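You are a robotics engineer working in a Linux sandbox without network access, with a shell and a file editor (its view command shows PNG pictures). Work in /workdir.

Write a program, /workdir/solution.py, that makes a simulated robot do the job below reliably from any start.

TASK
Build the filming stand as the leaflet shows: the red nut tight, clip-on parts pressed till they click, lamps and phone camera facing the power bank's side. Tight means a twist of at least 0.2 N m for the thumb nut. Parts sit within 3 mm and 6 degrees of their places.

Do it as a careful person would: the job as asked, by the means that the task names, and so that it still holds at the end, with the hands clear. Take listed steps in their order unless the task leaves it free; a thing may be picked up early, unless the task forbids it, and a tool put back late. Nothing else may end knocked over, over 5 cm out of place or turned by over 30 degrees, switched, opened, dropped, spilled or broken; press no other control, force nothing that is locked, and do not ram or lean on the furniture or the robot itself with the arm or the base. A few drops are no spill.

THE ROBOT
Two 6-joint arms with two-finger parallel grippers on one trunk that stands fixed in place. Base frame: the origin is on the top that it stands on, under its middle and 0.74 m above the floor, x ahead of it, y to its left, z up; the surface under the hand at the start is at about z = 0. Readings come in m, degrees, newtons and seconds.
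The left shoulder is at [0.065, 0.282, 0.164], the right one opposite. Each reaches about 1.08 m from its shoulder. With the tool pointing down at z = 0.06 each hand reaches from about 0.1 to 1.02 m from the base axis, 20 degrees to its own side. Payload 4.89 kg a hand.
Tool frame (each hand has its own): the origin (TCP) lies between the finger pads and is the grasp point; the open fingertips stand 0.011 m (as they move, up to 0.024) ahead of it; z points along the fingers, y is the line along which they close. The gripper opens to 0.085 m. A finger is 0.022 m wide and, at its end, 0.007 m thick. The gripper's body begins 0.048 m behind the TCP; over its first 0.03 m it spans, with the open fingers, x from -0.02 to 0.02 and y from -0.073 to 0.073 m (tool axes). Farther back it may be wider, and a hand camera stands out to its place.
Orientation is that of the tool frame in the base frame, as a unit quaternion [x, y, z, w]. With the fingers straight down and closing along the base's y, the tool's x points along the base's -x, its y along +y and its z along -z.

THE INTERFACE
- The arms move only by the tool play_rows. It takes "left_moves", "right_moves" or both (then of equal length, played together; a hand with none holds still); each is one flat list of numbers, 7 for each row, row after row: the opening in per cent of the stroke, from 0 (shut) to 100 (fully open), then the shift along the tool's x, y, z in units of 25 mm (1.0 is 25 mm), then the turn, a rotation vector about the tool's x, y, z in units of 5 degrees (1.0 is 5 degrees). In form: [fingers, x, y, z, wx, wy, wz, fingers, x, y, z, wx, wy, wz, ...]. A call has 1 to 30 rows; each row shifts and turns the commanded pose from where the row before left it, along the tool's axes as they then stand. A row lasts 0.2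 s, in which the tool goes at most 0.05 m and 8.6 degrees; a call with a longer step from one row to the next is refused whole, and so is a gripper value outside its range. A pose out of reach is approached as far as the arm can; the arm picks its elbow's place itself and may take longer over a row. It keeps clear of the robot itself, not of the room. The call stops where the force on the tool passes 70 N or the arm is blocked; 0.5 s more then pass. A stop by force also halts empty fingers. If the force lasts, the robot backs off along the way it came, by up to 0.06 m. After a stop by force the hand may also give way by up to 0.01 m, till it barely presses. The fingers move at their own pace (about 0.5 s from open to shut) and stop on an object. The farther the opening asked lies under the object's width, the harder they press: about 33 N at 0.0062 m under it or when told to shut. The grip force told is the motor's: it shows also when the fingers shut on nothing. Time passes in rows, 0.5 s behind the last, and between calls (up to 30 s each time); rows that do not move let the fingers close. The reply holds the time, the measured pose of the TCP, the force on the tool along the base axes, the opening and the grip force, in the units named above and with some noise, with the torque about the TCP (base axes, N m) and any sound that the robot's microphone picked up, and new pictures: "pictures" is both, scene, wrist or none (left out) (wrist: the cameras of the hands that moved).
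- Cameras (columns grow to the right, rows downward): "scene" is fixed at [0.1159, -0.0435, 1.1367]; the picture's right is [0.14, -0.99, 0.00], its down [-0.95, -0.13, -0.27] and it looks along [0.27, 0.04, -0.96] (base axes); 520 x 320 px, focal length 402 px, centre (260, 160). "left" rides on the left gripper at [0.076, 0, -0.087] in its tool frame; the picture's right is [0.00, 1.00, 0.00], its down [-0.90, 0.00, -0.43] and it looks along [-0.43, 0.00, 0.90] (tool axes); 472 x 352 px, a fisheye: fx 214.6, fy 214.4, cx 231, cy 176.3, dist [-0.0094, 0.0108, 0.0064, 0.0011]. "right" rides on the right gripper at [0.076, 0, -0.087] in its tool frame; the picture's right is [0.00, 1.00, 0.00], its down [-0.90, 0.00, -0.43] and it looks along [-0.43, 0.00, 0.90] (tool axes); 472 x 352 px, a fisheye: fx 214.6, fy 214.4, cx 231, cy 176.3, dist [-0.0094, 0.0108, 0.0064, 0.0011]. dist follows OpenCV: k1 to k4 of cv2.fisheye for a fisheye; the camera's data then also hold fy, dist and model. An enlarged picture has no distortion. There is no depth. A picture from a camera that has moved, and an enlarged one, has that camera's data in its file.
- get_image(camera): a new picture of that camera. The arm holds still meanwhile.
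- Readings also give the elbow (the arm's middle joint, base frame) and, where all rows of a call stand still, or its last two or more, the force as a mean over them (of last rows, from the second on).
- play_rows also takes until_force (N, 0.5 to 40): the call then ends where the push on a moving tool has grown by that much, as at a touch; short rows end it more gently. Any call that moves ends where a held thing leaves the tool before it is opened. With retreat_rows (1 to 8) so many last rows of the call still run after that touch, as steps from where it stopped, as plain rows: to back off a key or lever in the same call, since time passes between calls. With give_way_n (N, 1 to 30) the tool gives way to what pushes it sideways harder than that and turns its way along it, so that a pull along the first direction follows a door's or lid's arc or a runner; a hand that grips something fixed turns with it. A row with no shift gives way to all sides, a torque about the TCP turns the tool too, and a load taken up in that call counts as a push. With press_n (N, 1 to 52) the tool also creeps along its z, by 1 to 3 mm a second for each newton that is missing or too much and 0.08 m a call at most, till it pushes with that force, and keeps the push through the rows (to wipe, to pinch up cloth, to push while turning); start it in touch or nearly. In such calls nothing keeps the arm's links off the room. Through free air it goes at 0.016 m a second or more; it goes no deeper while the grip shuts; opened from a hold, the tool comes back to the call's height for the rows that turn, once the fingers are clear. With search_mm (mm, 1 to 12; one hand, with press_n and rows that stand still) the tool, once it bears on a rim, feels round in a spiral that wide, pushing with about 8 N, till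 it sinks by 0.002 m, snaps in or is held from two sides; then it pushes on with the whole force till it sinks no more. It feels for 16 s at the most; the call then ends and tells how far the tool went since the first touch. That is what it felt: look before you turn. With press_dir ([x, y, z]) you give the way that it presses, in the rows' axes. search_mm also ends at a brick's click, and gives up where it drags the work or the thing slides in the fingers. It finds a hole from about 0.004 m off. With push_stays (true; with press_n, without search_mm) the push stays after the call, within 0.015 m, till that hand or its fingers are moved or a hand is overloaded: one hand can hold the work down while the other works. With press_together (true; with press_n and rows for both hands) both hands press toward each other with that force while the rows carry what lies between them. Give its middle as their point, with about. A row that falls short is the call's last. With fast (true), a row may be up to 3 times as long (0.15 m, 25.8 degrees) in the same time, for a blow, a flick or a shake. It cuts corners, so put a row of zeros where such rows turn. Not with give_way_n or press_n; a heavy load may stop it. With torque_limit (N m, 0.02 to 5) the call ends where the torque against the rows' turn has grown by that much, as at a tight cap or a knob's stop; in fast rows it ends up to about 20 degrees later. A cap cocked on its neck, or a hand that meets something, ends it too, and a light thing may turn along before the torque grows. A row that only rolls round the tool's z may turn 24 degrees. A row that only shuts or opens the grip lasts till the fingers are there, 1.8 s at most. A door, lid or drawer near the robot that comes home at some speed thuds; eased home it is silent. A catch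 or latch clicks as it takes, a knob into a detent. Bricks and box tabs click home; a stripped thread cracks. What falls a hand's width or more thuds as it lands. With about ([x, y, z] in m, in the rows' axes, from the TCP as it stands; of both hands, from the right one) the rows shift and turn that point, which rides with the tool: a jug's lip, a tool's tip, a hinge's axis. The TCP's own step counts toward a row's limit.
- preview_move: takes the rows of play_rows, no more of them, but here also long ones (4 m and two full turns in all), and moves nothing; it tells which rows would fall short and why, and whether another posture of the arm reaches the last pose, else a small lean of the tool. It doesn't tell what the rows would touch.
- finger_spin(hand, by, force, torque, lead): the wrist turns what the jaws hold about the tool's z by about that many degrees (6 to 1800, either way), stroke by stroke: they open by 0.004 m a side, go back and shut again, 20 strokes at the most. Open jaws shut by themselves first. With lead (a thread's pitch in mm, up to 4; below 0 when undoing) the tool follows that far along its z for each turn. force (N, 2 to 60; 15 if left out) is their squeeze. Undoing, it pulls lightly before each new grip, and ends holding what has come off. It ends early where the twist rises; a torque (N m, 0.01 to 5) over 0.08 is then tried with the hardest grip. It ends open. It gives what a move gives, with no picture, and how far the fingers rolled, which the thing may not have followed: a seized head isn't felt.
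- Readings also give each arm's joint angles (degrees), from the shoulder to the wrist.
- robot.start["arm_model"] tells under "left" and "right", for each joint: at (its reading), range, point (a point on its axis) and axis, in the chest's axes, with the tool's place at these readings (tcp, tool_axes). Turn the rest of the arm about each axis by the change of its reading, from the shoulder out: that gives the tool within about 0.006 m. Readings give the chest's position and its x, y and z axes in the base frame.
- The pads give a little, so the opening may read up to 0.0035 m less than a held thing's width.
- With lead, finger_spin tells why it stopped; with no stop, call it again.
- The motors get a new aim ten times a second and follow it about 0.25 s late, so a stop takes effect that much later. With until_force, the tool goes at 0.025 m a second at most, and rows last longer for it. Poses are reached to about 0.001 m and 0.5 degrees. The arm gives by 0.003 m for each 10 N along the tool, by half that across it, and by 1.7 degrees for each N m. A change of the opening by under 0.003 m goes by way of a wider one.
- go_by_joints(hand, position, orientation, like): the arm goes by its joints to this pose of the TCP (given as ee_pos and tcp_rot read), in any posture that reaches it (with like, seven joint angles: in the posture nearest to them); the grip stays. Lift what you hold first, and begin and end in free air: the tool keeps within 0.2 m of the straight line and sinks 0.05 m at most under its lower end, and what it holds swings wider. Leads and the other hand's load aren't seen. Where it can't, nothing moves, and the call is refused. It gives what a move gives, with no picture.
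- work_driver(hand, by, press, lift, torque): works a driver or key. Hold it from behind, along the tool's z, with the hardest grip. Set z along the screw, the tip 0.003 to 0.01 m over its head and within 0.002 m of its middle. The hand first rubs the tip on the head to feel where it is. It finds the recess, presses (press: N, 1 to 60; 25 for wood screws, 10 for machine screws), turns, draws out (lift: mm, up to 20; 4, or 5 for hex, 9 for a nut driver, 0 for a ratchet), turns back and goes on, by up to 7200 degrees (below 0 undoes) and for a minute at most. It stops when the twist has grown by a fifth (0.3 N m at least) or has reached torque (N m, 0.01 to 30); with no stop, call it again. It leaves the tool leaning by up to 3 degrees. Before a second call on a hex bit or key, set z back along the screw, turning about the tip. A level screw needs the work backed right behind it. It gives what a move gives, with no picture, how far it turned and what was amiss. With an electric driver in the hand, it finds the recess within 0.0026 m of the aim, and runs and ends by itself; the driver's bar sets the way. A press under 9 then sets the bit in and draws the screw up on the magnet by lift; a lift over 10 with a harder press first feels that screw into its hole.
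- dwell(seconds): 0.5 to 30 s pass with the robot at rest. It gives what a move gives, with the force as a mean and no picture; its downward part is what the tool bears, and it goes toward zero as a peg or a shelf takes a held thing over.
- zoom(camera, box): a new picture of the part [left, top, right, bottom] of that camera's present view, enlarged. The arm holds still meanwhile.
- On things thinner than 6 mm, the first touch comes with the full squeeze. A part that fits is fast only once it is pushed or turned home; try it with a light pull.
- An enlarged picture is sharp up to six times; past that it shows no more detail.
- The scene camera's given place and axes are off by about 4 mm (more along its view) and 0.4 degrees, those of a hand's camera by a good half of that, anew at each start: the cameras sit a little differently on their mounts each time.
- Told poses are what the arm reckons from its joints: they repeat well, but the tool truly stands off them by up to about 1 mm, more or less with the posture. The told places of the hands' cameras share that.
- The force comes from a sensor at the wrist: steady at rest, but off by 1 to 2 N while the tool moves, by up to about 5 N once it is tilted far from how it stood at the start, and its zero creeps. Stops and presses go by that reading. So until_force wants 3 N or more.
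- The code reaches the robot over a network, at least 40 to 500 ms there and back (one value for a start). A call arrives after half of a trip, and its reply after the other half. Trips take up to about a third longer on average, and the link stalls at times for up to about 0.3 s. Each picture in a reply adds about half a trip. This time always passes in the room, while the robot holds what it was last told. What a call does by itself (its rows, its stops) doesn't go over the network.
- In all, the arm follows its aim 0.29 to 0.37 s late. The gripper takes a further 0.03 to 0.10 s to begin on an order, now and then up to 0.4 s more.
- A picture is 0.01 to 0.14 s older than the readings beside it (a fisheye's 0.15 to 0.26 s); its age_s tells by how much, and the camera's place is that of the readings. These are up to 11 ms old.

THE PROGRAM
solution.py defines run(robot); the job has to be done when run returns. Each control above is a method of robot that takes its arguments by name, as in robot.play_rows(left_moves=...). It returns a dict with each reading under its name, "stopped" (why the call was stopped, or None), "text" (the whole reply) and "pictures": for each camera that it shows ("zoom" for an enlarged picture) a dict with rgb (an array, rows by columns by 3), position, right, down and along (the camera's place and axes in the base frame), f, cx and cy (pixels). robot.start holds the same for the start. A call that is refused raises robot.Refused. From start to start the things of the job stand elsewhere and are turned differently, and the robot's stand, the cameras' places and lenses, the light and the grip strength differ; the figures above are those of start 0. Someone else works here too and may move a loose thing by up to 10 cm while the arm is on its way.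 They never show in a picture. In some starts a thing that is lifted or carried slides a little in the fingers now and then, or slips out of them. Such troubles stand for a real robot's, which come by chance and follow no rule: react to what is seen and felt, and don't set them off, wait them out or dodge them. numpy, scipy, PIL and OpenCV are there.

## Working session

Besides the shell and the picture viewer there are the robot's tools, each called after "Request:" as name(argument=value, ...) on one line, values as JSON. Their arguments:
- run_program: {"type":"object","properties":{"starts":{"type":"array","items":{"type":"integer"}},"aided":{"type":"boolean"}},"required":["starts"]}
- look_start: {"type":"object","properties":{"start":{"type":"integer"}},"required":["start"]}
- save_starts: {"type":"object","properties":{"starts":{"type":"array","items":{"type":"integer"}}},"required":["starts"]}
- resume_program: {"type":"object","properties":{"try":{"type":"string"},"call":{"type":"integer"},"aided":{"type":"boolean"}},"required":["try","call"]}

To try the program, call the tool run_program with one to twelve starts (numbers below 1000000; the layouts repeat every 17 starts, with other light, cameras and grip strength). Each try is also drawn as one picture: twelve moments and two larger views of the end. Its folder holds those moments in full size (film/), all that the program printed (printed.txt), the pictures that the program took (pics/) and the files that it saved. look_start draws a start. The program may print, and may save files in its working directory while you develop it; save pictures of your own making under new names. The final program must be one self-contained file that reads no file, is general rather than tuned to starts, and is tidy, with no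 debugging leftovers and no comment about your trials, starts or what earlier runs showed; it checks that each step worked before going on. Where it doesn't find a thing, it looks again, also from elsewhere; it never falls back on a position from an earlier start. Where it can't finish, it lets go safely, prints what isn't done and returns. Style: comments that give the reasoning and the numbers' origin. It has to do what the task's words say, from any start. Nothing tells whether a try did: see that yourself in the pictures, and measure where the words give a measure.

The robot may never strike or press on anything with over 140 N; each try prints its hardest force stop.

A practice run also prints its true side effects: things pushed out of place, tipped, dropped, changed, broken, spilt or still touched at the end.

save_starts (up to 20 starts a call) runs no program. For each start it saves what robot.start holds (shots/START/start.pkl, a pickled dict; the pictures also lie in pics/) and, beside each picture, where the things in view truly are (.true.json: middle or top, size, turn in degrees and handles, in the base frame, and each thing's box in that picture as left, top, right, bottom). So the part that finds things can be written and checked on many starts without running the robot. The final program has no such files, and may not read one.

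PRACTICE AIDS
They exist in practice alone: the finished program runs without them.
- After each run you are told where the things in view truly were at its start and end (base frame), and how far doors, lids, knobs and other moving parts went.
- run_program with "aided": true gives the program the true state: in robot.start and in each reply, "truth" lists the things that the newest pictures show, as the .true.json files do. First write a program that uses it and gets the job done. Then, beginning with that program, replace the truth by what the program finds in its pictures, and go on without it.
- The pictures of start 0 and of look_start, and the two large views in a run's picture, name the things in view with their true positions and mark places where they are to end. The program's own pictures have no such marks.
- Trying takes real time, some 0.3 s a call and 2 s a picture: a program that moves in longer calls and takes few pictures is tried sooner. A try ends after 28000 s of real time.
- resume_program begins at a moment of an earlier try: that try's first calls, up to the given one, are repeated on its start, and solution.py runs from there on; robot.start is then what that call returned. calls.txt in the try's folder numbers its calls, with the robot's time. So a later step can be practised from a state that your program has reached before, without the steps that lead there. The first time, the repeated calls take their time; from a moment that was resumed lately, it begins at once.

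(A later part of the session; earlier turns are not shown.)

```bash
cd /workdir && cat dev/p1_geom.py dev/p2_shape.py dev/p3_view.py
```

```text
import functools
import itertools

import cv2
import numpy as np
from scipy.optimize import least_squares
from scipy.spatial.distance import cdist
from scipy.spatial.transform import Rotation

MM = 0.001
DEG = np.pi / 180
HANDS = ("left", "right")


class Trouble(Exception):
    """A step did not work out; the text says what was seen or felt."""


class NoWay(Trouble):
    """No clear way was found."""


class Lost(Trouble):
    """A thing was looked for all over the table in vain."""


# ----------------------------------------------------------------------------
# Poses: 4 x 4 matrices
# ----------------------------------------------------------------------------

def pose(at=(0, 0, 0), turn=(0, 0, 0)):
    """The pose with this origin and this rotation vector."""
    T = np.eye(4)
    T[:3, :3] = cv2.Rodrigues(np.array(turn, float))[0]
    T[:3, 3] = at
    return T


def flat(x, y, z=0.0, yaw=0.0):
    return pose((x, y, z), (0, 0, yaw))


def inv(T):
    out = np.eye(4)
    out[:3, :3] = T[:3, :3].T
    out[:3, 3] = -T[:3, :3].T @ T[:3, 3]
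    return out


def apply(T, points):
    return np.asarray(points, float) @ T[:3, :3].T + T[:3, 3]


def moved(T, by):
    """T shifted along the base axes."""
    return pose(by) @ T


def raised(T, by):
    return moved(T, (0, 0, by))


def turned(T, yaw, about):
    """T turned about the vertical through a point of its own frame."""
    centre = apply(T, about)
    return pose(centre, (0, 0, yaw)) @ pose(-centre) @ T


def turn_of(T):
    return Rotation.from_matrix(T[:3, :3]).as_rotvec()


def yaw_of(T):
    return np.arctan2(T[1, 0], T[0, 0])


def lean_of(T):
    """The angle between a pose's z and the vertical."""
    return np.arccos(np.clip(T[2, 2], -1, 1))


def apart(A, B):
    """Distance and angle between two poses."""
    return np.linalg.norm(A[:3, 3] - B[:3, 3]), np.linalg.norm(turn_of(inv(A) @ B))


def between(A, B, s):
    T = A @ pose(turn=s * turn_of(inv(A) @ B))
    T[:3, 3] = (1 - s) * A[:3, 3] + s * B[:3, 3]
    return T


def unit(v):
    return v / np.maximum(np.linalg.norm(v, axis=-1, keepdims=True), 1e-12)


def tool_down(at, yaw=0.0, tilt=0.0):
    """A tool pose with the fingers down. At yaw 0 the camera is on the -x side;
    a tilt swings the fingers away from the camera, about the closing line."""
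    return pose(at, (0, 0, yaw)) @ pose(turn=(0, np.pi - tilt, 0))


# ----------------------------------------------------------------------------
# Shapes: unions of boxes and upright round solids, given in mm
# ----------------------------------------------------------------------------

def box(x0, x1, y0, y1, z0, z1, tint, bevel=0.6):
    return dict(lo=np.array([x0, y0, z0]) * MM, hi=np.array([x1, y1, z1]) * MM,
                tint=tint, bevel=bevel * MM, radii=None)


def disc(x, y, radius, z0, z1, tint, top=None):
    """A cylinder, or a cone's frustum if the top radius is given."""
    top = radius if top is None else top
    r = min(radius, top)
    solid = box(x - r, x + r, y - r, y + r, z0, z1, tint, 0)
    solid["radii"] = (radius * MM, top * MM)
    return solid


def frame(x, y, outer, inner, z0, z1, tint):
    """Four walls round a rectangular hole; the sizes are half widths."""
    (ox, oy), (ix, iy) = outer, inner
    return [box(x - ox, x + ox, y - oy, y - iy, z0, z1, tint, 0.3),
            box(x - ox, x + ox, y + iy, y + oy, z0, z1, tint, 0.3),
            box(x - ox, x - ix, y - iy, y + iy, z0, z1, tint, 0.3),
            box(x + ix, x + ox, y - iy, y + iy, z0, z1, tint, 0.3)]


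def bore(x, y, radius, z, up=1):
    """The rim of a round hole in a level face that looks up (1) or down (-1)."""
    return np.array([x, y, z]) * MM, radius * MM, up


class Shape:
    """What a thing hides, what it bumps into and which edges it shows."""

    def __init__(self, solids, bores=(), spacing=1.5):
        self.solids, self.bores, self.spacing = solids, bores, spacing * MM
        self.lo = np.array([s["lo"] for s in solids])
        self.hi = np.array([s["hi"] for s in solids])
        self.round = np.array([s["radii"] is not None for s in solids])
        self.mid, self.half = (self.lo + self.hi) / 2, (self.hi - self.lo) / 2
        self.low, self.high = self.lo.min(0), self.hi.max(0)
        self.centre = (self.low + self.high) / 2
        self.reach = np.linalg.norm(self.high - self.centre)
        self.tints = np.array([s["tint"] for s in solids])
        self.sharp = None

    def distance(self, points):
        """Signed distance of points (own frame) from the surface."""
        d = points[:, None] - self.mid
        q = np.abs(d) - self.half
        if self.round.any():
            ring = np.hypot(d[:, self.round, 0], d[:, self.round, 1]) - self.half[self.round, 0]
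            q[:, self.round, 0], q[:, self.round, 1] = ring, -1.0
        return (np.linalg.norm(np.maximum(q, 0), axis=2) + np.minimum(q.max(2), 0)).min(1)

    def first_hit(self, eye, points, shrink=0.25 * MM):
        """For each line from the eye to a point (own frame): the share of it that
        lies before the first solid (inf if it meets none), and that solid."""
        d = (points - eye)[:, None]
        d = np.where(np.abs(d) < 1e-9, 1e-9, d)
        a, b = (self.lo + shrink - eye) / d, (self.hi - shrink - eye) / d
        enter, leave = np.minimum(a, b), np.maximum(a, b)
        if self.round.any():
            o = (eye - self.mid[self.round])[:, :2]
            dd = (d[..., :2] ** 2).sum(2)
            near = -(d[..., :2] * o).sum(2) / dd
            room = near ** 2 - ((o ** 2).sum(1) - (self.half[self.round, 0] - shrink) ** 2) / dd
            span = np.where(room > 0, np.sqrt(np.abs(room)), -1e3)
            enter[:, self.round, :2] = (near - span)[..., None]
            leave[:, self.round, :2] = (near + span)[..., None]
        enter, leave = enter.max(2), leave.min(2)
        enter = np.where((enter < leave) & (leave > 0), enter, np.inf)
        return enter.min(1), enter.argmin(1)

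    def hides(self, eye, points, shrink=0.25 * MM):
        return self.first_hit(eye, points, shrink)[0] < 1

    def _sharp_edges(self):
        """Points on the outward edges, each with its two faces' normals and its bevel."""
        rows = []
        for s in self.solids:
            mid, half = (s["lo"] + s["hi"]) / 2, (s["hi"] - s["lo"]) / 2
            if s["radii"] is None:
                for k, a, b in itertools.product(range(3), (-1, 1), (-1, 1)):
                    along, n1, n2 = np.eye(3)[k], a * np.eye(3)[k - 1], b * np.eye(3)[k - 2]
                    count = int(2 * half[k] / self.spacing)
                    for t in (np.arange(count) - (count - 1) / 2) * self.spacing:
                        rows.append([*(mid + (n1 + n2) * half + t * along), *n1, *n2, s["bevel"]])
            else:
                for radius, up in zip(s["radii"], (-1, 1)):
                    for n in self._circle(radius):
                        rows.append([*(mid + radius * n + (0, 0, up * half[2])), *n, 0, 0, up, 0])
        rows = np.array(rows)
        # An edge is real where the three quarters round it are empty.
        p, n1, n2 = rows[:, :3], rows[:, 3:6], rows[:, 6:9]
        step = 0.2 * MM
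        real = np.all([self.distance(p + step * (a * n1 + b * n2)) > 0
                       for a, b in ((1, 1), (1, -1), (-1, 1))], axis=0)
        rims = [[*(mid + radius * n), *-n, 0, 0, up, 0]
                for mid, radius, up in self.bores for n in self._circle(radius)]
        return np.vstack([rows[real]] + rims)

    def _circle(self, radius):
        angles = np.linspace(0, 2 * np.pi, max(8, int(2 * np.pi * radius / self.spacing)), endpoint=False)
        return np.stack([np.cos(angles), np.sin(angles), 0 * angles], axis=1)

    def edges(self, eye):
        """The edge points seen from the eye (own frame): places, tangents and
        whether each is an outline rather than a crease between two seen faces."""
        if self.sharp is None:
            self.sharp = self._sharp_edges()
        p, n1, n2, bevel = np.split(self.sharp, [3, 6, 9], axis=1)
        sight = unit(eye - p)
        c1, c2 = (sight * n1).sum(1, keepdims=True), (sight * n2).sum(1, keepdims=True)
        outline = c1 * c2 < 0
        # On a rounded edge the outline lies where the sight line grazes it.
        graze = unit(np.abs(c2) * n1 + np.abs(c1) * n2)
        p = p + bevel * (np.where(outline, graze, unit(n1 + n2)) - n1 - n2)
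        probe = self.sharp[:, :3] + 0.1 * MM * (n1 + n2)
        facing = np.maximum(c1, c2)[:, 0] > 0.03
        found = [(p[facing], np.cross(n1, n2)[facing], outline[facing, 0], probe[facing])]
        for s in self.solids:
            if s["radii"] is None:
                continue
            mid = (s["lo"] + s["hi"]) / 2
            (r0, r1), height = s["radii"], s["hi"][2] - s["lo"][2]
            off = eye - (mid[0], mid[1], s["lo"][2])
            cosine = (r0 + (r1 - r0) * off[2] / height) / max(np.hypot(off[0], off[1]), 1e-9)
            count = int(height / self.spacing)
            if abs(cosine) >= 1 or not count:
                continue
            share = ((np.arange(count) + 0.5) / count)[:, None]
            for way in (-1, 1):
                angle = np.arctan2(off[1], off[0]) + way * np.arccos(cosine)
                n = np.array([np.cos(angle), np.sin(angle), 0])
                line = (r1 - r0) * n + (0, 0, height)
                q = eye - off + r0 * n + share * line
                found.append((q, np.tile(unit(line), (count, 1)), np.ones(count, bool), q + 0.1 * MM * n))
        p, tangent, outline, probe = (np.concatenate(column) for column in zip(*found))
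        seen = ~self.hides(eye, probe, shrink=0.0)
        return p[seen], tangent[seen], outline[seen]

    def skin(self, spacing):
        """Points spread over the surface."""
        points = []
        for s in self.solids:
            axes = [np.linspace(a, b, max(2, int((b - a) / spacing) + 2)) for a, b in zip(s["lo"], s["hi"])]
            grid = np.stack(np.meshgrid(*axes), -1).reshape(-1, 3)
            grid = grid[((grid == s["lo"]) | (grid == s["hi"])).any(1)]
            if s["radii"] is not None:
                mid = (s["lo"] + s["hi"])[:2] / 2
                d = grid[:, :2] - mid
                grid[:, :2] = mid + unit(d) * np.abs(d).max(1, keepdims=True)
            points.append(grid)
        points = np.vstack(points)
        return points[self.distance(points) > -0.1 * MM]


# ----------------------------------------------------------------------------
# Pictures, and fitting a shape's edges to them
# ----------------------------------------------------------------------------

def camera_pose(picture):
    axes = np.array([picture["right"], picture["down"], picture["along"]]).T
    return pose(picture["position"], Rotation.from_matrix(axes).as_rotvec())


class View:
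    """One enlarged (hence undistorted) picture with its camera."""

    def __init__(self, picture, camera, mounts, screens=()):
        self.rgb, self.camera, self.mounts = picture["rgb"], camera, mounts
        self.told = camera_pose(picture)
        self.f = picture["f"]
        self.centre = np.array([picture["cx"], picture["cy"]]) - 0.5
        self.size = np.array(self.rgb.shape[1::-1])
        # (shape, pose) pairs of the robot that may stand in the way
        self.screens = list(screens)
        # The gamma lifts the creases of the near-black parts out of the grain.
        self.soft = cv2.GaussianBlur((self.rgb.astype(np.float32) / 255) ** 0.6, (0, 0), 0.8)

    @property
    def T(self):
        return self.told @ self.mounts[self.camera]

    @property
    def eye(self):
        return self.T[:3, 3]

    def project(self, points, T=None):
        local = apply(inv(self.T if T is None else T), points)
        return local[..., :2] / np.maximum(local[..., 2:], 1e-3) * self.f + self.centre

    def inside(self, pixels, border=2):
        return ((pixels > border) & (pixels < self.size - 1 - border)).all(-1)

    def blocked(self, points, others=()):
        """Which points the robot or the other things hide."""
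        return hidden(self.eye, points, self.screens + list(others), 1.0 * MM)

    def ground(self):
        """For every fourth pixel, where its ray meets the table's plane, and
        whether that is a spot of the table which the robot doesn't hide."""
        columns, rows = np.meshgrid(*[np.arange(1.5, n, 4) for n in self.size])
        local = (np.stack([columns, rows], -1).reshape(-1, 2) - self.centre) / self.f
        rays = np.column_stack([local, np.ones(len(local))]) @ self.T[:3, :3].T
        points = self.eye + rays * self.eye[2] / np.maximum(-rays[:, 2:], 0.05)
        free = (points[:, 0] > -0.1) & (points[:, 0] < 0.85) & (abs(points[:, 1]) < 0.63)
        free[free] = ~hidden(self.eye, points[free], self.screens, 4 * MM)
        return points, free.reshape(rows.shape)

    def open_table(self, others):
        """A picture that is 1 where neither the robot nor these things cover the table."""
        points, free = self.ground
        free = free & ~hidden(self.eye, points, others, 4 * MM).reshape(free.shape)
        return cv2.resize(free.astype(np.float32), tuple(self.size), interpolation=cv2.INTER_NEAREST)

    def tints(self):
        """For each tint, a picture of how surely (0 to 255) a pixel has it.

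        Exposure and colour cast change from picture to picture, so colours are
        taken relative to the pale table, the brighter half of what is seen of it."""
        rgb = cv2.GaussianBlur(self.rgb.astype(np.float32), (0, 0), 0.8)
        free = self.ground[1]
        table = rgb[2::4, 2::4][free] if free.mean() > 0.05 else rgb[2::4, 2::4].reshape(-1, 3)
        table = np.median(table[table.min(1) >= np.median(table.min(1))], axis=0)
        level = np.log(rgb / (table + 1) + 0.06)
        red, green, blue = level.transpose(2, 0, 1)
        chroma = (red - blue) + 1j * (2 * green - red - blue)
        strength = np.abs(chroma)
        # Shadows reach down to 0.6 of the table's brightness, the dark parts up to 0.45.
        dim = ramp(level.max(2), -0.45, -0.72)
        tints = {name: ramp(strength, *span) * ramp(np.abs(np.angle(chroma / np.exp(1j * hue * DEG))) / DEG, 2 * wide, wide)
                 for name, (hue, wide, span) in HUES.items()}
        tints["dark"] = dim * ramp(strength, 0.38, 0.22)
        tints["ink"] = np.maximum(dim, ramp(strength, 0.15, 0.3))
        tints["pale"] = 1 - tints["ink"]
        # Bare metal mirrors the table; only its fine edges give it away.
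        slope = np.hypot(*np.gradient(self.soft.mean(2)))
        slope = ramp(slope - cv2.blur(slope, (9, 9)), 0.001, 0.005)
        slope[cv2.dilate(cv2.erode(tints["ink"], np.ones((5, 5))), np.ones((11, 11))) > 0.6] = 0
        tints["metal"] = ramp(cv2.GaussianBlur(slope, (0, 0), 0.005 * self.f / self.eye[2]), 0, 0.2)
        return {name: (255 * value).astype(np.uint8) for name, value in tints.items()}


# Hue (degrees), its spread, and the strengths over which a colour comes to count,
# in the plane of log(R/B) and log(G^2/RB)
HUES = {"red": (-37, 12, (0.35, 0.7)), "orange": (11, 7, (0.7, 0.95)), "wood": (7, 10, (0.22, 0.38)),
        "yellow": (33, 8, (0.35, 0.65)), "green": (95, 20, (0.25, 0.5)), "blue": (188, 15, (0.12, 0.25)),
        "purple": (252, 18, (0.18, 0.36))}


def ramp(value, none, full):
    return np.clip((value - none) / (full - none), 0, 1)


def hidden(eye, points, things, margin):
    """Which points lie behind any of these (shape, pose) pairs, grown by the margin."""
    behind = np.zeros(len(points), bool)
    sight = unit(points - eye)
    for shape, T in things:
        to = apply(T, shape.centre) - eye
        near = ~behind & (to @ to - (sight @ to) ** 2 < (shape.reach + 2 * margin) ** 2)
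        if near.any():
            back = inv(T)
            behind[near] = shape.hides(apply(back, eye), apply(back, points[near]), -margin)
    return behind


def sample(image, pixels):
    """Bilinear values of an image at an array of pixel places."""
    flat_pixels = np.clip(pixels.reshape(-1, 2), -10, 4000).astype(np.float32)
    count = len(flat_pixels)
    padded = np.zeros((count // 512 + 1, 512, 2), np.float32)
    padded.reshape(-1, 2)[:count] = flat_pixels
    values = cv2.remap(image, padded, None, cv2.INTER_LINEAR, borderMode=cv2.BORDER_REPLICATE)
    return values.reshape(-1, *image.shape[2:])[:count].reshape(*pixels.shape[:-1], *image.shape[2:])


class Trace:
    """A shape's visible edge points in one view, and how strong an edge the
    picture shows at each distance across them."""

    def __init__(self, view, shape, T, others, span):
        self.view = view
        local, tangent, outline = shape.edges(apply(inv(T), view.eye))
        points = apply(T, local)
        pixels = view.project(points)
        along = view.project(points + MM * tangent @ T[:3, :3].T) - pixels
        self.scale = view.f / np.linalg.norm(apply(T, shape.centre) - view.eye)  # pixels per m
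        length = np.linalg.norm(along, axis=1) / (self.scale * MM)
        keep = view.inside(pixels) & (length > 0.3)
        self.framed = int(keep.sum())
        keep[keep] = ~view.blocked(points[keep], others)
        self.local, self.points, self.pixels = local[keep], points[keep], pixels[keep]
        self.outline = outline[keep]
        along = unit(along[keep])
        self.normal = along[:, ::-1] * (1, -1)
        # Foreshortened edges and creases say less than outlines seen square on.
        self.weight = np.minimum(length[keep], 1) * np.where(self.outline, 1.0, 0.5)
        self.radius = int(np.clip(span * self.scale, 3, 90)) + 1
        across = np.arange(-self.radius - 1, self.radius + 2)[None, :, None] * self.normal[:, None]
        run = min(2.0, 0.6 * MM * self.scale)
        profile = sum(sample(view.soft, (self.pixels + k * run * along)[:, None] + across)
                      for k in (-1, 0, 1)) / 3
        self.slope = np.linalg.norm(profile[:, 2:] - profile[:, :-2], axis=2) / 2

    def pull(self, motions):
        """Pixels across each edge for a unit of each motion (6-vectors: shift, turn about the origin)."""
        columns = [self.view.project(self.points + 1e-4 * (m[:3] + np.cross(m[3:], self.points))) - self.pixels
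                   for m in motions]
        return np.stack([(c * self.normal).sum(1) / 1e-4 for c in columns], axis=1)

    def merit(self):
        """0 to 1 at each distance: a clear edge counts no more than a fair one, and
        only near the crest of its slope, so that a soft shadow counts little."""
        floor = np.median(self.slope, axis=1, keepdims=True) if self.radius > 8 else 0.0
        crest = cv2.dilate(self.slope, np.ones((1, 5), np.uint8))
        rise = np.maximum(self.slope - floor, 0)
        return rise / (rise + FAIR_EDGE) * (self.slope / (crest + 1e-9)) ** 2

    def nearest(self, width):
        """The distance to the most likely edge about each point, and its merit."""
        s = self.slope
        crest = np.zeros(s.shape, bool)
        crest[:, 1:-1] = (s[:, 1:-1] >= s[:, :-2]) & (s[:, 1:-1] > s[:, 2:])
        offsets = np.arange(-self.radius, self.radius + 1)
        k = np.clip((crest * np.sqrt(s) * np.exp(-0.5 * (offsets / width) ** 2)).argmax(1), 1, len(offsets) - 2)
        rows = np.arange(len(s))
        a, b, c = s[rows, k - 1], s[rows, k], s[rows, k + 1]
        shift = np.clip(0.5 * (a - c) / np.minimum(a - 2 * b + c, -1e-9), -0.5, 0.5)
        return offsets[k] + shift, crest[rows, k] * b ** 2 / (b ** 2 + FAIR_EDGE ** 2)


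# The grain's slope is about 0.004 of full scale a pixel, a faint crease's 0.015.
FAIR_EDGE = 0.012


def freedoms(axes, **spans):
    """Motions along (x, y, z) and about (rx, ry, rz) the axes of a pose, each
    with how far it is searched."""
    motions = []
    for name in spans:
        axis = axes[:3, "xyz".index(name[-1])]
        motions.append([*axis, 0, 0, 0] if len(name) == 1 else [*np.cross(axes[:3, 3], axis), *axis])
    return np.array(motions), np.array(list(spans.values()), float)


def nudge(T, motion, pivot):
    """T after a motion, taken as a true turn about the pivot."""
    shift = motion[:3] + np.cross(motion[3:], pivot)
    return pose(pivot + shift, motion[3:]) @ pose(-pivot) @ T


class Fit:
    """The pose at which a shape's edges lie on those of the pictures.

    The first three freedoms are searched on a grid, then all are refined by
    robust least squares. score is the share of the outline that lies on an edge;
    support the same for just those edges that fix the first or else the second
    freedom (a bar that is off lengthwise still has its long edges right); seen
    the share of the shape's edge points that were in plain view."""

    def __init__(self, shape, T, views, free, others=(), searched=3):
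        self.shape, self.T, self.views, self.others = shape, T, views, others
        self.motions, self.spans = free
        self.gone = np.zeros(len(self.spans))
        corners = apply(T, list(itertools.product(*zip(shape.low, shape.high))))
        # How far a unit of each motion moves the shape's farthest corner
        self.lever = np.array([np.linalg.norm(m[:3] + np.cross(m[3:], corners), axis=1).max()
                               for m in self.motions])
        self.score = self.support = self.seen = 0.0
        self.traces = []
        spans = self.spans[:searched]
        while (spans * self.lever[:searched]).max(initial=0) > 1.2 * MM:
            spans = self._search(spans)
        for width in (1.2, 0.8, 0.5, 0.4):
            self._refine(width * MM)

    def _trace(self, span):
        traces = [Trace(view, self.shape, self.T, self.others, span) for view in self.views]
        self.traces = [t for t in traces if len(t.points) > 5]
        return self.traces

    def _step(self, amounts):
        self.gone += amounts
        self.T = nudge(self.T, amounts @ self.motions, apply(self.T, self.shape.centre))

    def _search(self, spans):
        count = len(spans)
        lengths = spans * self.lever[:count]
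        cell = max(lengths.max() / 7, 0.4 * MM)
        axes = [np.linspace(-s, s, 2 * int(np.ceil(n / cell)) + 1) for s, n in zip(spans, lengths)]
        grid = np.stack(np.meshgrid(*axes), -1).reshape(-1, count)
        total = -0.02 * (((grid + self.gone[:count]) / self.spans[:count]) ** 2).mean(1)
        traces = self._trace(np.linalg.norm(lengths))
        for trace in traces:
            blur = max(0.6 * cell * trace.scale, 0.7)
            merit = cv2.dilate(trace.merit(), np.ones((1, 2 * int(blur * 0.7) + 1), np.uint8))
            merit = cv2.GaussianBlur(merit, (2 * int(2 * blur) + 1, 1), 0.6 * blur)
            rows = np.arange(0, len(merit), len(merit) // 250 + 1)
            at = np.rint(grid @ trace.pull(self.motions[:count])[rows].T).astype(int) + trace.radius
            hits = merit[rows, np.clip(at, 0, 2 * trace.radius)]
            total += hits @ trace.weight[rows] / trace.weight[rows].sum() / len(traces)
        self._step(np.pad(grid[total.argmax()], (0, len(self.spans) - count)))
        return np.minimum(spans, 2.0 * cell / self.lever[:count])

    def _refine(self, width):
        # The spans serve as a weak prior, which holds what the pictures can't tell.
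        stiff = np.diag(1 / self.spans ** 2)
        rows, gaps, weights, widths = [], [], [], []
        for trace in self._trace(3 * width):
            tolerance = max(width * trace.scale, 0.9)
            trace.gap, trace.sure = trace.nearest(tolerance)
            rows.append(trace.pull(self.motions) / trace.scale)
            gaps.append(trace.gap / trace.scale)
            weights.append(trace.sure * trace.weight)
            widths.append(np.full(len(trace.gap), tolerance / trace.scale))
        if not rows:
            self.score = self.support = self.seen = 0.0
            return
        J, gap, weight, width = (np.concatenate(c) for c in (rows, gaps, weights, widths))
        step = np.zeros(len(self.spans))
        for _ in range(4):
            # Neighbouring points share their errors, so each counts as good to 3 widths only.
            w = weight / (1 + ((gap - J @ step) / width) ** 2) ** 2 / (3 * width) ** 2
            normal = J.T @ (w[:, None] * J) + stiff
            step = np.linalg.solve(normal, J.T @ (w * gap) - stiff @ self.gone)
        self._step(step)
        self.doubt = np.sqrt(np.diag(np.linalg.inv(normal)))
        full = np.concatenate([t.weight for t in self.traces])
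        on_edge = weight * np.exp(-0.5 * ((gap - J @ step) / width) ** 2)
        self.score = float(on_edge.sum() / full.sum())
        self.support = float((on_edge @ J[:, :2] ** 2 / (full @ J[:, :2] ** 2)).min())
        self.seen = max(len(t.points) / len(self.shape.edges(apply(inv(self.T), t.view.eye))[0])
                        for t in self.traces)
```

```bash
cd /workdir && cat dev/p4_kin.py dev/p5_parts.py
```

```text
# ----------------------------------------------------------------------------
# The arm's kinematics and its outline
# ----------------------------------------------------------------------------

class Linkage:
    """Closed-form kinematics of one arm, elbow up, with the lengths that the
    robot's arm model gives. The left arm is the right one's mirror image."""

    def __init__(self, start, hand):
        model = start["arm_model"][hand]
        point = np.array(model["point"])
        across = np.array(model["axis"][1])
        self.mirror = np.array([1.0, -1.0 if hand == "left" else 1.0, 1.0])
        self.base = point[0] + start["chest position"]

        def in_plane(v):
            return np.linalg.norm(v - (v @ across) * across)

        self.upper = in_plane(point[3] - point[1])
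        self.fore = in_plane(point[4] - point[3])
        self.offset = abs((point[5] - point[0]) @ across)
        self.wrist = abs((point[6] - point[5]) @ model["axis"][5])
        self.tool = abs((np.array(model["tcp"]) - point[5]) @ model["axis"][6])
        self.limits = np.delete(np.array(model["range"]), 2, axis=0) * DEG

    def joints(self, T):
        """The six joint angles for a tool pose, or None where it is out of reach."""
        x, z = T[:3, 0] * self.mirror, T[:3, 2] * self.mirror
        w = (T[:3, 3] - self.base) * self.mirror - self.tool * z
        radius = np.hypot(w[0], w[1])
        # Within 2 cm of the dead cylinder round the base the first joint races.
        if radius < self.offset + 0.02:
            return None
        swing = np.arctan2(w[1], w[0]) - np.arcsin(self.offset / radius)
        out = np.array([np.cos(swing), np.sin(swing), 0])
        side = np.array([-out[1], out[0], 0])
        z_out, z_side = z @ out, z @ side
        pitch = np.arctan2(-z_out, -z[2])
        link = np.cos(pitch) * out - np.array([0, 0, np.sin(pitch)])
        r, h = w @ out - self.wrist * np.cos(pitch), w[2] + self.wrist * np.sin(pitch)
        bend = (r * r + h * h - self.upper ** 2 - self.fore ** 2) / (2 * self.upper * self.fore)
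        if abs(bend) > 0.98 or abs(z_side) > 0.95:
            return None
        elbow = np.arccos(bend)
        lift = np.arctan2(r, h) - np.arctan2(self.fore * np.sin(elbow), self.upper + self.fore * bend)
        roll = np.arctan2(-np.cross(link, x) @ z, -link @ x)
        q = np.array([swing, lift, elbow, lift + elbow - pitch, np.arccos(z_side), roll])
        inside = (q > self.limits[:, 0] + 3 * DEG) & (q < self.limits[:, 1] - 3 * DEG)
        return q if inside.all() else None

    def forward(self, q):
        """The tool pose and the links as capsules (end, end, radius). The radii
        are those of the arm's housings as the scene camera shows them."""
        up = np.array([0, 0, 1.0])
        out = np.array([np.cos(q[0]), np.sin(q[0]), 0])
        side = np.array([-out[1], out[0], 0])
        elbow = self.upper * (np.sin(q[1]) * out + np.cos(q[1]) * up)
        wrist = elbow + self.fore * (np.sin(q[1] + q[2]) * out + np.cos(q[1] + q[2]) * up)
        pitch = q[1] + q[2] - q[3]
        link = np.cos(pitch) * out - np.sin(pitch) * up
        z = np.cos(q[4]) * side - np.sin(q[4]) * (np.sin(pitch) * out + np.cos(pitch) * up)
        x = -np.cos(q[5]) * link - np.sin(q[5]) * np.cross(z, link)
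        knuckle = wrist + self.offset * side
        centre = knuckle + self.wrist * link
        ends = np.array([
            (-0.15 * up, 0.02 * up), (0.04 * side, 0.158 * side),
            (0.138 * side, elbow + 0.138 * side), (elbow + 0.02 * side, elbow + 0.15 * side),
            (elbow + 0.007 * side, wrist + 0.007 * side), (wrist - 0.013 * side, knuckle),
            (knuckle - 0.015 * link, centre), (centre - 0.02 * z, centre + 0.1 * z)])
        radii = np.array([0.064, 0.062, 0.052, 0.06, 0.042, 0.043, 0.043, 0.043])
        T = np.eye(4)
        x, z = x * self.mirror, z * self.mirror
        T[:3, :3] = np.array([x, np.cross(z, x), z]).T
        T[:3, 3] = (centre + self.tool * z * self.mirror) * self.mirror + self.base
        return T, ends * self.mirror + self.base, radii


# ----------------------------------------------------------------------------
# The kit. Sizes are in mm, measured in close-ups of the parts. Each part's frame
# has z up from its underside and its front (the power bank's side) towards -y.
# ----------------------------------------------------------------------------

def both_sides(x0, x1, *rest):
    return [box(-x1, -x0, *rest), box(x0, x1, *rest)]


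SHAPES = {
    "foot": Shape([box(-85, 85, -68, 68, 0, 16, "dark", 1.0)]
                  + frame(0, 30, (16.7, 16.7), (10.6, 10.6), 16, 40, "dark")
                  + frame(0, -36, (51, 27), (47.1, 23.2), 16, 23, "dark"), spacing=2.5),
    "power bank": Shape([box(-46, 46, -22, 22, 0, 22, "yellow", 2.0), box(-29, 29, -3.5, 3.5, 21, 22.05, "dark")]),
    "column": Shape([box(-18, 18, -18, 18, 106, 110, "metal", 0.4), box(-6.9, 6.9, -6.9, 6.9, 110, 117.5, "metal", 1.2),
                     disc(0, 0, 3.8, 117.5, 126.3, "pale"), disc(0, 0, 3.8, 126.3, 128, "pale", 2.7),
                     box(-10, 10, -10, 10, 0, 106, "pale", 0.8)]),
    "bar": Shape(both_sides(7.3, 150, -28, 28, 0, 8, "dark", 0.4)
                 + [box(-7.3, 7.3, -28, 6.7, 0, 8, "dark", 0.4), box(-7.3, 7.3, 21.3, 28, 0, 8, "dark", 0.4),
                    box(-20, 20, -20, -14, 8, 18, "pale", 1.2), disc(60, 15, 4, 8, 19, "pale")]
                 + both_sides(114, 130, -2, 6, 8, 18, "pale", 1.2), spacing=2.0),
    "nut": Shape([disc(0, 0, 13.15, 0, 10.8, "red")], [bore(0, 0, 4.1, 10.8), bore(0, 0, 4.1, 0, -1)], 1.0),
    "cradle": Shape([box(-36, 36, -10, 10, 0, 15, "dark"), box(-36, 36, -10, -4.3, 15, 31, "dark"),
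                     box(-36, 36, 4.3, 10, 15, 31, "dark")]),
    "microphone": Shape([disc(0, 0, 12.8, 0, 12.6, "dark"), disc(0, 0, 7.85, 12.6, 56, "pale"),
                         disc(0, 0, 7.95, 56, 73, "dark"), disc(0, 0, 7.95, 73, 75, "dark", 6)], spacing=1.2),
    "lamp": Shape([box(-17, 17, -13, 13, 0, 12, "dark"), box(-27, 27, -13, 13, 12, 66, "dark"),
                   box(-27, 27, -20.6, -13, 12, 16.5, "dark"), box(-23, 23, -13.05, -12, 17, 63, "pale")]
                  + both_sides(23.7, 27, -17.2, -13, 16.5, 60.3, "dark")
                  + both_sides(19.1, 27, -20.6, -17.2, 16.5, 60.3, "dark")),
    "windshield": Shape([disc(0, 0, 15.9, 0, 28.5, "green"), disc(0, 0, 15.9, 28.5, 35, "green", 13.3),
                         disc(0, 0, 13.3, 35, 40, "green", 6.5)], [bore(0, 0, 9, 0, -1)], 1.2),
    "blue filter": Shape([box(-23, 23, -1.5, 1.5, 0, 68, "blue", 0.5)]),
    "orange filter": Shape([box(-23, 23, -1.5, 1.5, 0, 68, "orange", 0.5)]),
    "phone": Shape([box(-68, 68, -4, 4, 0, 66, "purple", 1.5), box(-57, -31, -4.05, -3, 45, 57, "dark"),
                    box(-63, 63, 3, 4.05, 5, 61, "dark")]),
    "block": Shape([box(-120, 120, -50, 50, 0, 10, "wood")]
                   + frame(-35, 29, (75, 11), (68.7, 4.8), 10, 26, "wood")
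                   + frame(-79.5, -31, (30.5, 8), (24, 2.3), 10, 26, "wood")
                   + frame(2.5, -31, (30.5, 8), (24, 2.3), 10, 26, "wood")
                   + frame(91.5, 0, (19, 19), (11, 11), 10, 28, "wood"), spacing=3.0),
    "bar rest": Shape(both_sides(84, 96, -35, 35, 0, 12, "wood") + [box(-84, 84, -6, 6, 0, 6, "wood")], spacing=2.0),
    # The leaflet leans; the two finished stands printed at its foot serve to find it.
    "leaflet": Shape([box(25, 179, 36, 62, -3, 0.3, "ink", 0), box(59, 145, 10, 74, -3, 0.3, "ink", 0),
                      box(-141, -60, 52, 72, -3, 0.05, "ink"), box(-125, -80, 15, 29, -3, 0.05, "ink"),
                      box(-210, 210, 0, 322, -3, 0, "pale"), box(-200, 200, 30, 310, -20, -3, "pale")], spacing=4.0),
}

# How things stand at the start, where that isn't simply upright on the table. The block's
# floor is 10 mm up. The bar lies on its 12 mm high rest, or with one edge on it.
ON_BLOCK = flat(0, 0, 0.01)
RESTS = {"leaflet": [pose(turn=(55 * DEG, 0, 0))], "column": [np.eye(4), ON_BLOCK],
         "phone": [ON_BLOCK], "blue filter": [ON_BLOCK], "orange filter": [ON_BLOCK],
         "bar": [flat(0, 0, 0.011)] + [pose((0, 0, 0.008), (roll * DEG, 0, 0)) for roll in (-15, 15)]}

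# Left and right are as the leaflet shows them, from the power bank's side.
NAMES = [name for name in SHAPES if name != "lamp"] + ["left lamp", "right lamp"]

# The robot's middle post with its plate, and the pole that leans back from it
POST = [(Shape([disc(0, 0, 48, 0, 90, "dark"), box(-115, 75, -28, 28, 88, 112, "dark")]), np.eye(4)),
        (Shape([disc(0, 0, 18, 0, 950, "dark")]), pose((-0.004, 0, 0.1), (0, -13.2 * DEG, 0)))]

STROKE = 0.085


def fingertip(opening):
    """How far the fingertips stand ahead of the TCP: 11 mm when open, more as
    the 57.5 mm links, 37 mm out and 44 mm forward when open, swing in."""
    out = 0.037 - (STROKE - opening) / 2
    return 0.011 + np.sqrt(0.0575 ** 2 - out ** 2) - 0.044


@functools.cache
def gripper(width):
    """The gripper at an opening in whole mm (tool frame, from pictures by the
    other hand): its shape, and points on it to test for collisions."""
    y, tip = width / 2, fingertip(width * MM) / MM
    finger = [(11, y, y + 7.5, tip - 37.5, tip), (8, y + 7.5, y + 13.5, tip - 38, tip - 6),
              (15, y + 1, y + 22, tip - 52, tip - 37.5), (12, y + 18, y + 33, tip - 60, tip - 42),
              (12, (y + 18 + 52) / 2, (y + 33 + 69) / 2, -72, tip - 56), (12, 42, 69, -92, -64),
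              (20, (y + 7) / 2, max(y + 10, 21), -66, tip - 50)]
    fingers = [box(-x, x, *sorted((way * a, way * b)), z0, z1, "dark")
               for x, a, b, z0, z1 in finger for way in (-1, 1)]
    body = [box(-20, 20, -24, 24, -66, -48, "dark"), box(-20, 20, -42, 42, -97, -66, "dark"),
            disc(0, 0, 38, -165, -95, "dark"), box(-56, -30, -15, 15, -123, -82, "dark")]
    camera = [box(38, 70, -5, 5, -126, -100, "dark"), box(62, 100, -15, 15, -118, -82, "dark")]
    points = np.vstack([Shape(fingers[:4]).skin(0.005), Shape(fingers[4:] + body + camera).skin(0.014)])
    return Shape(fingers + body), points


class Thing:
    """Something on the table. T is where it was last seen or put, missing whether
    it has to be looked for, host the thing that it is mounted on."""

    def __init__(self, name):
        self.name = name
        self.kind = "lamp" if name.endswith("lamp") else name
        self.shape = SHAPES[self.kind]
        self.skin = self.shape.skin(0.006)
        self.T = self.host = None
        self.missing = True

    @property
    def points(self):
        return apply(self.T, self.skin)

    @property
    def centre(self):
        return apply(self.T, self.shape.centre)
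```

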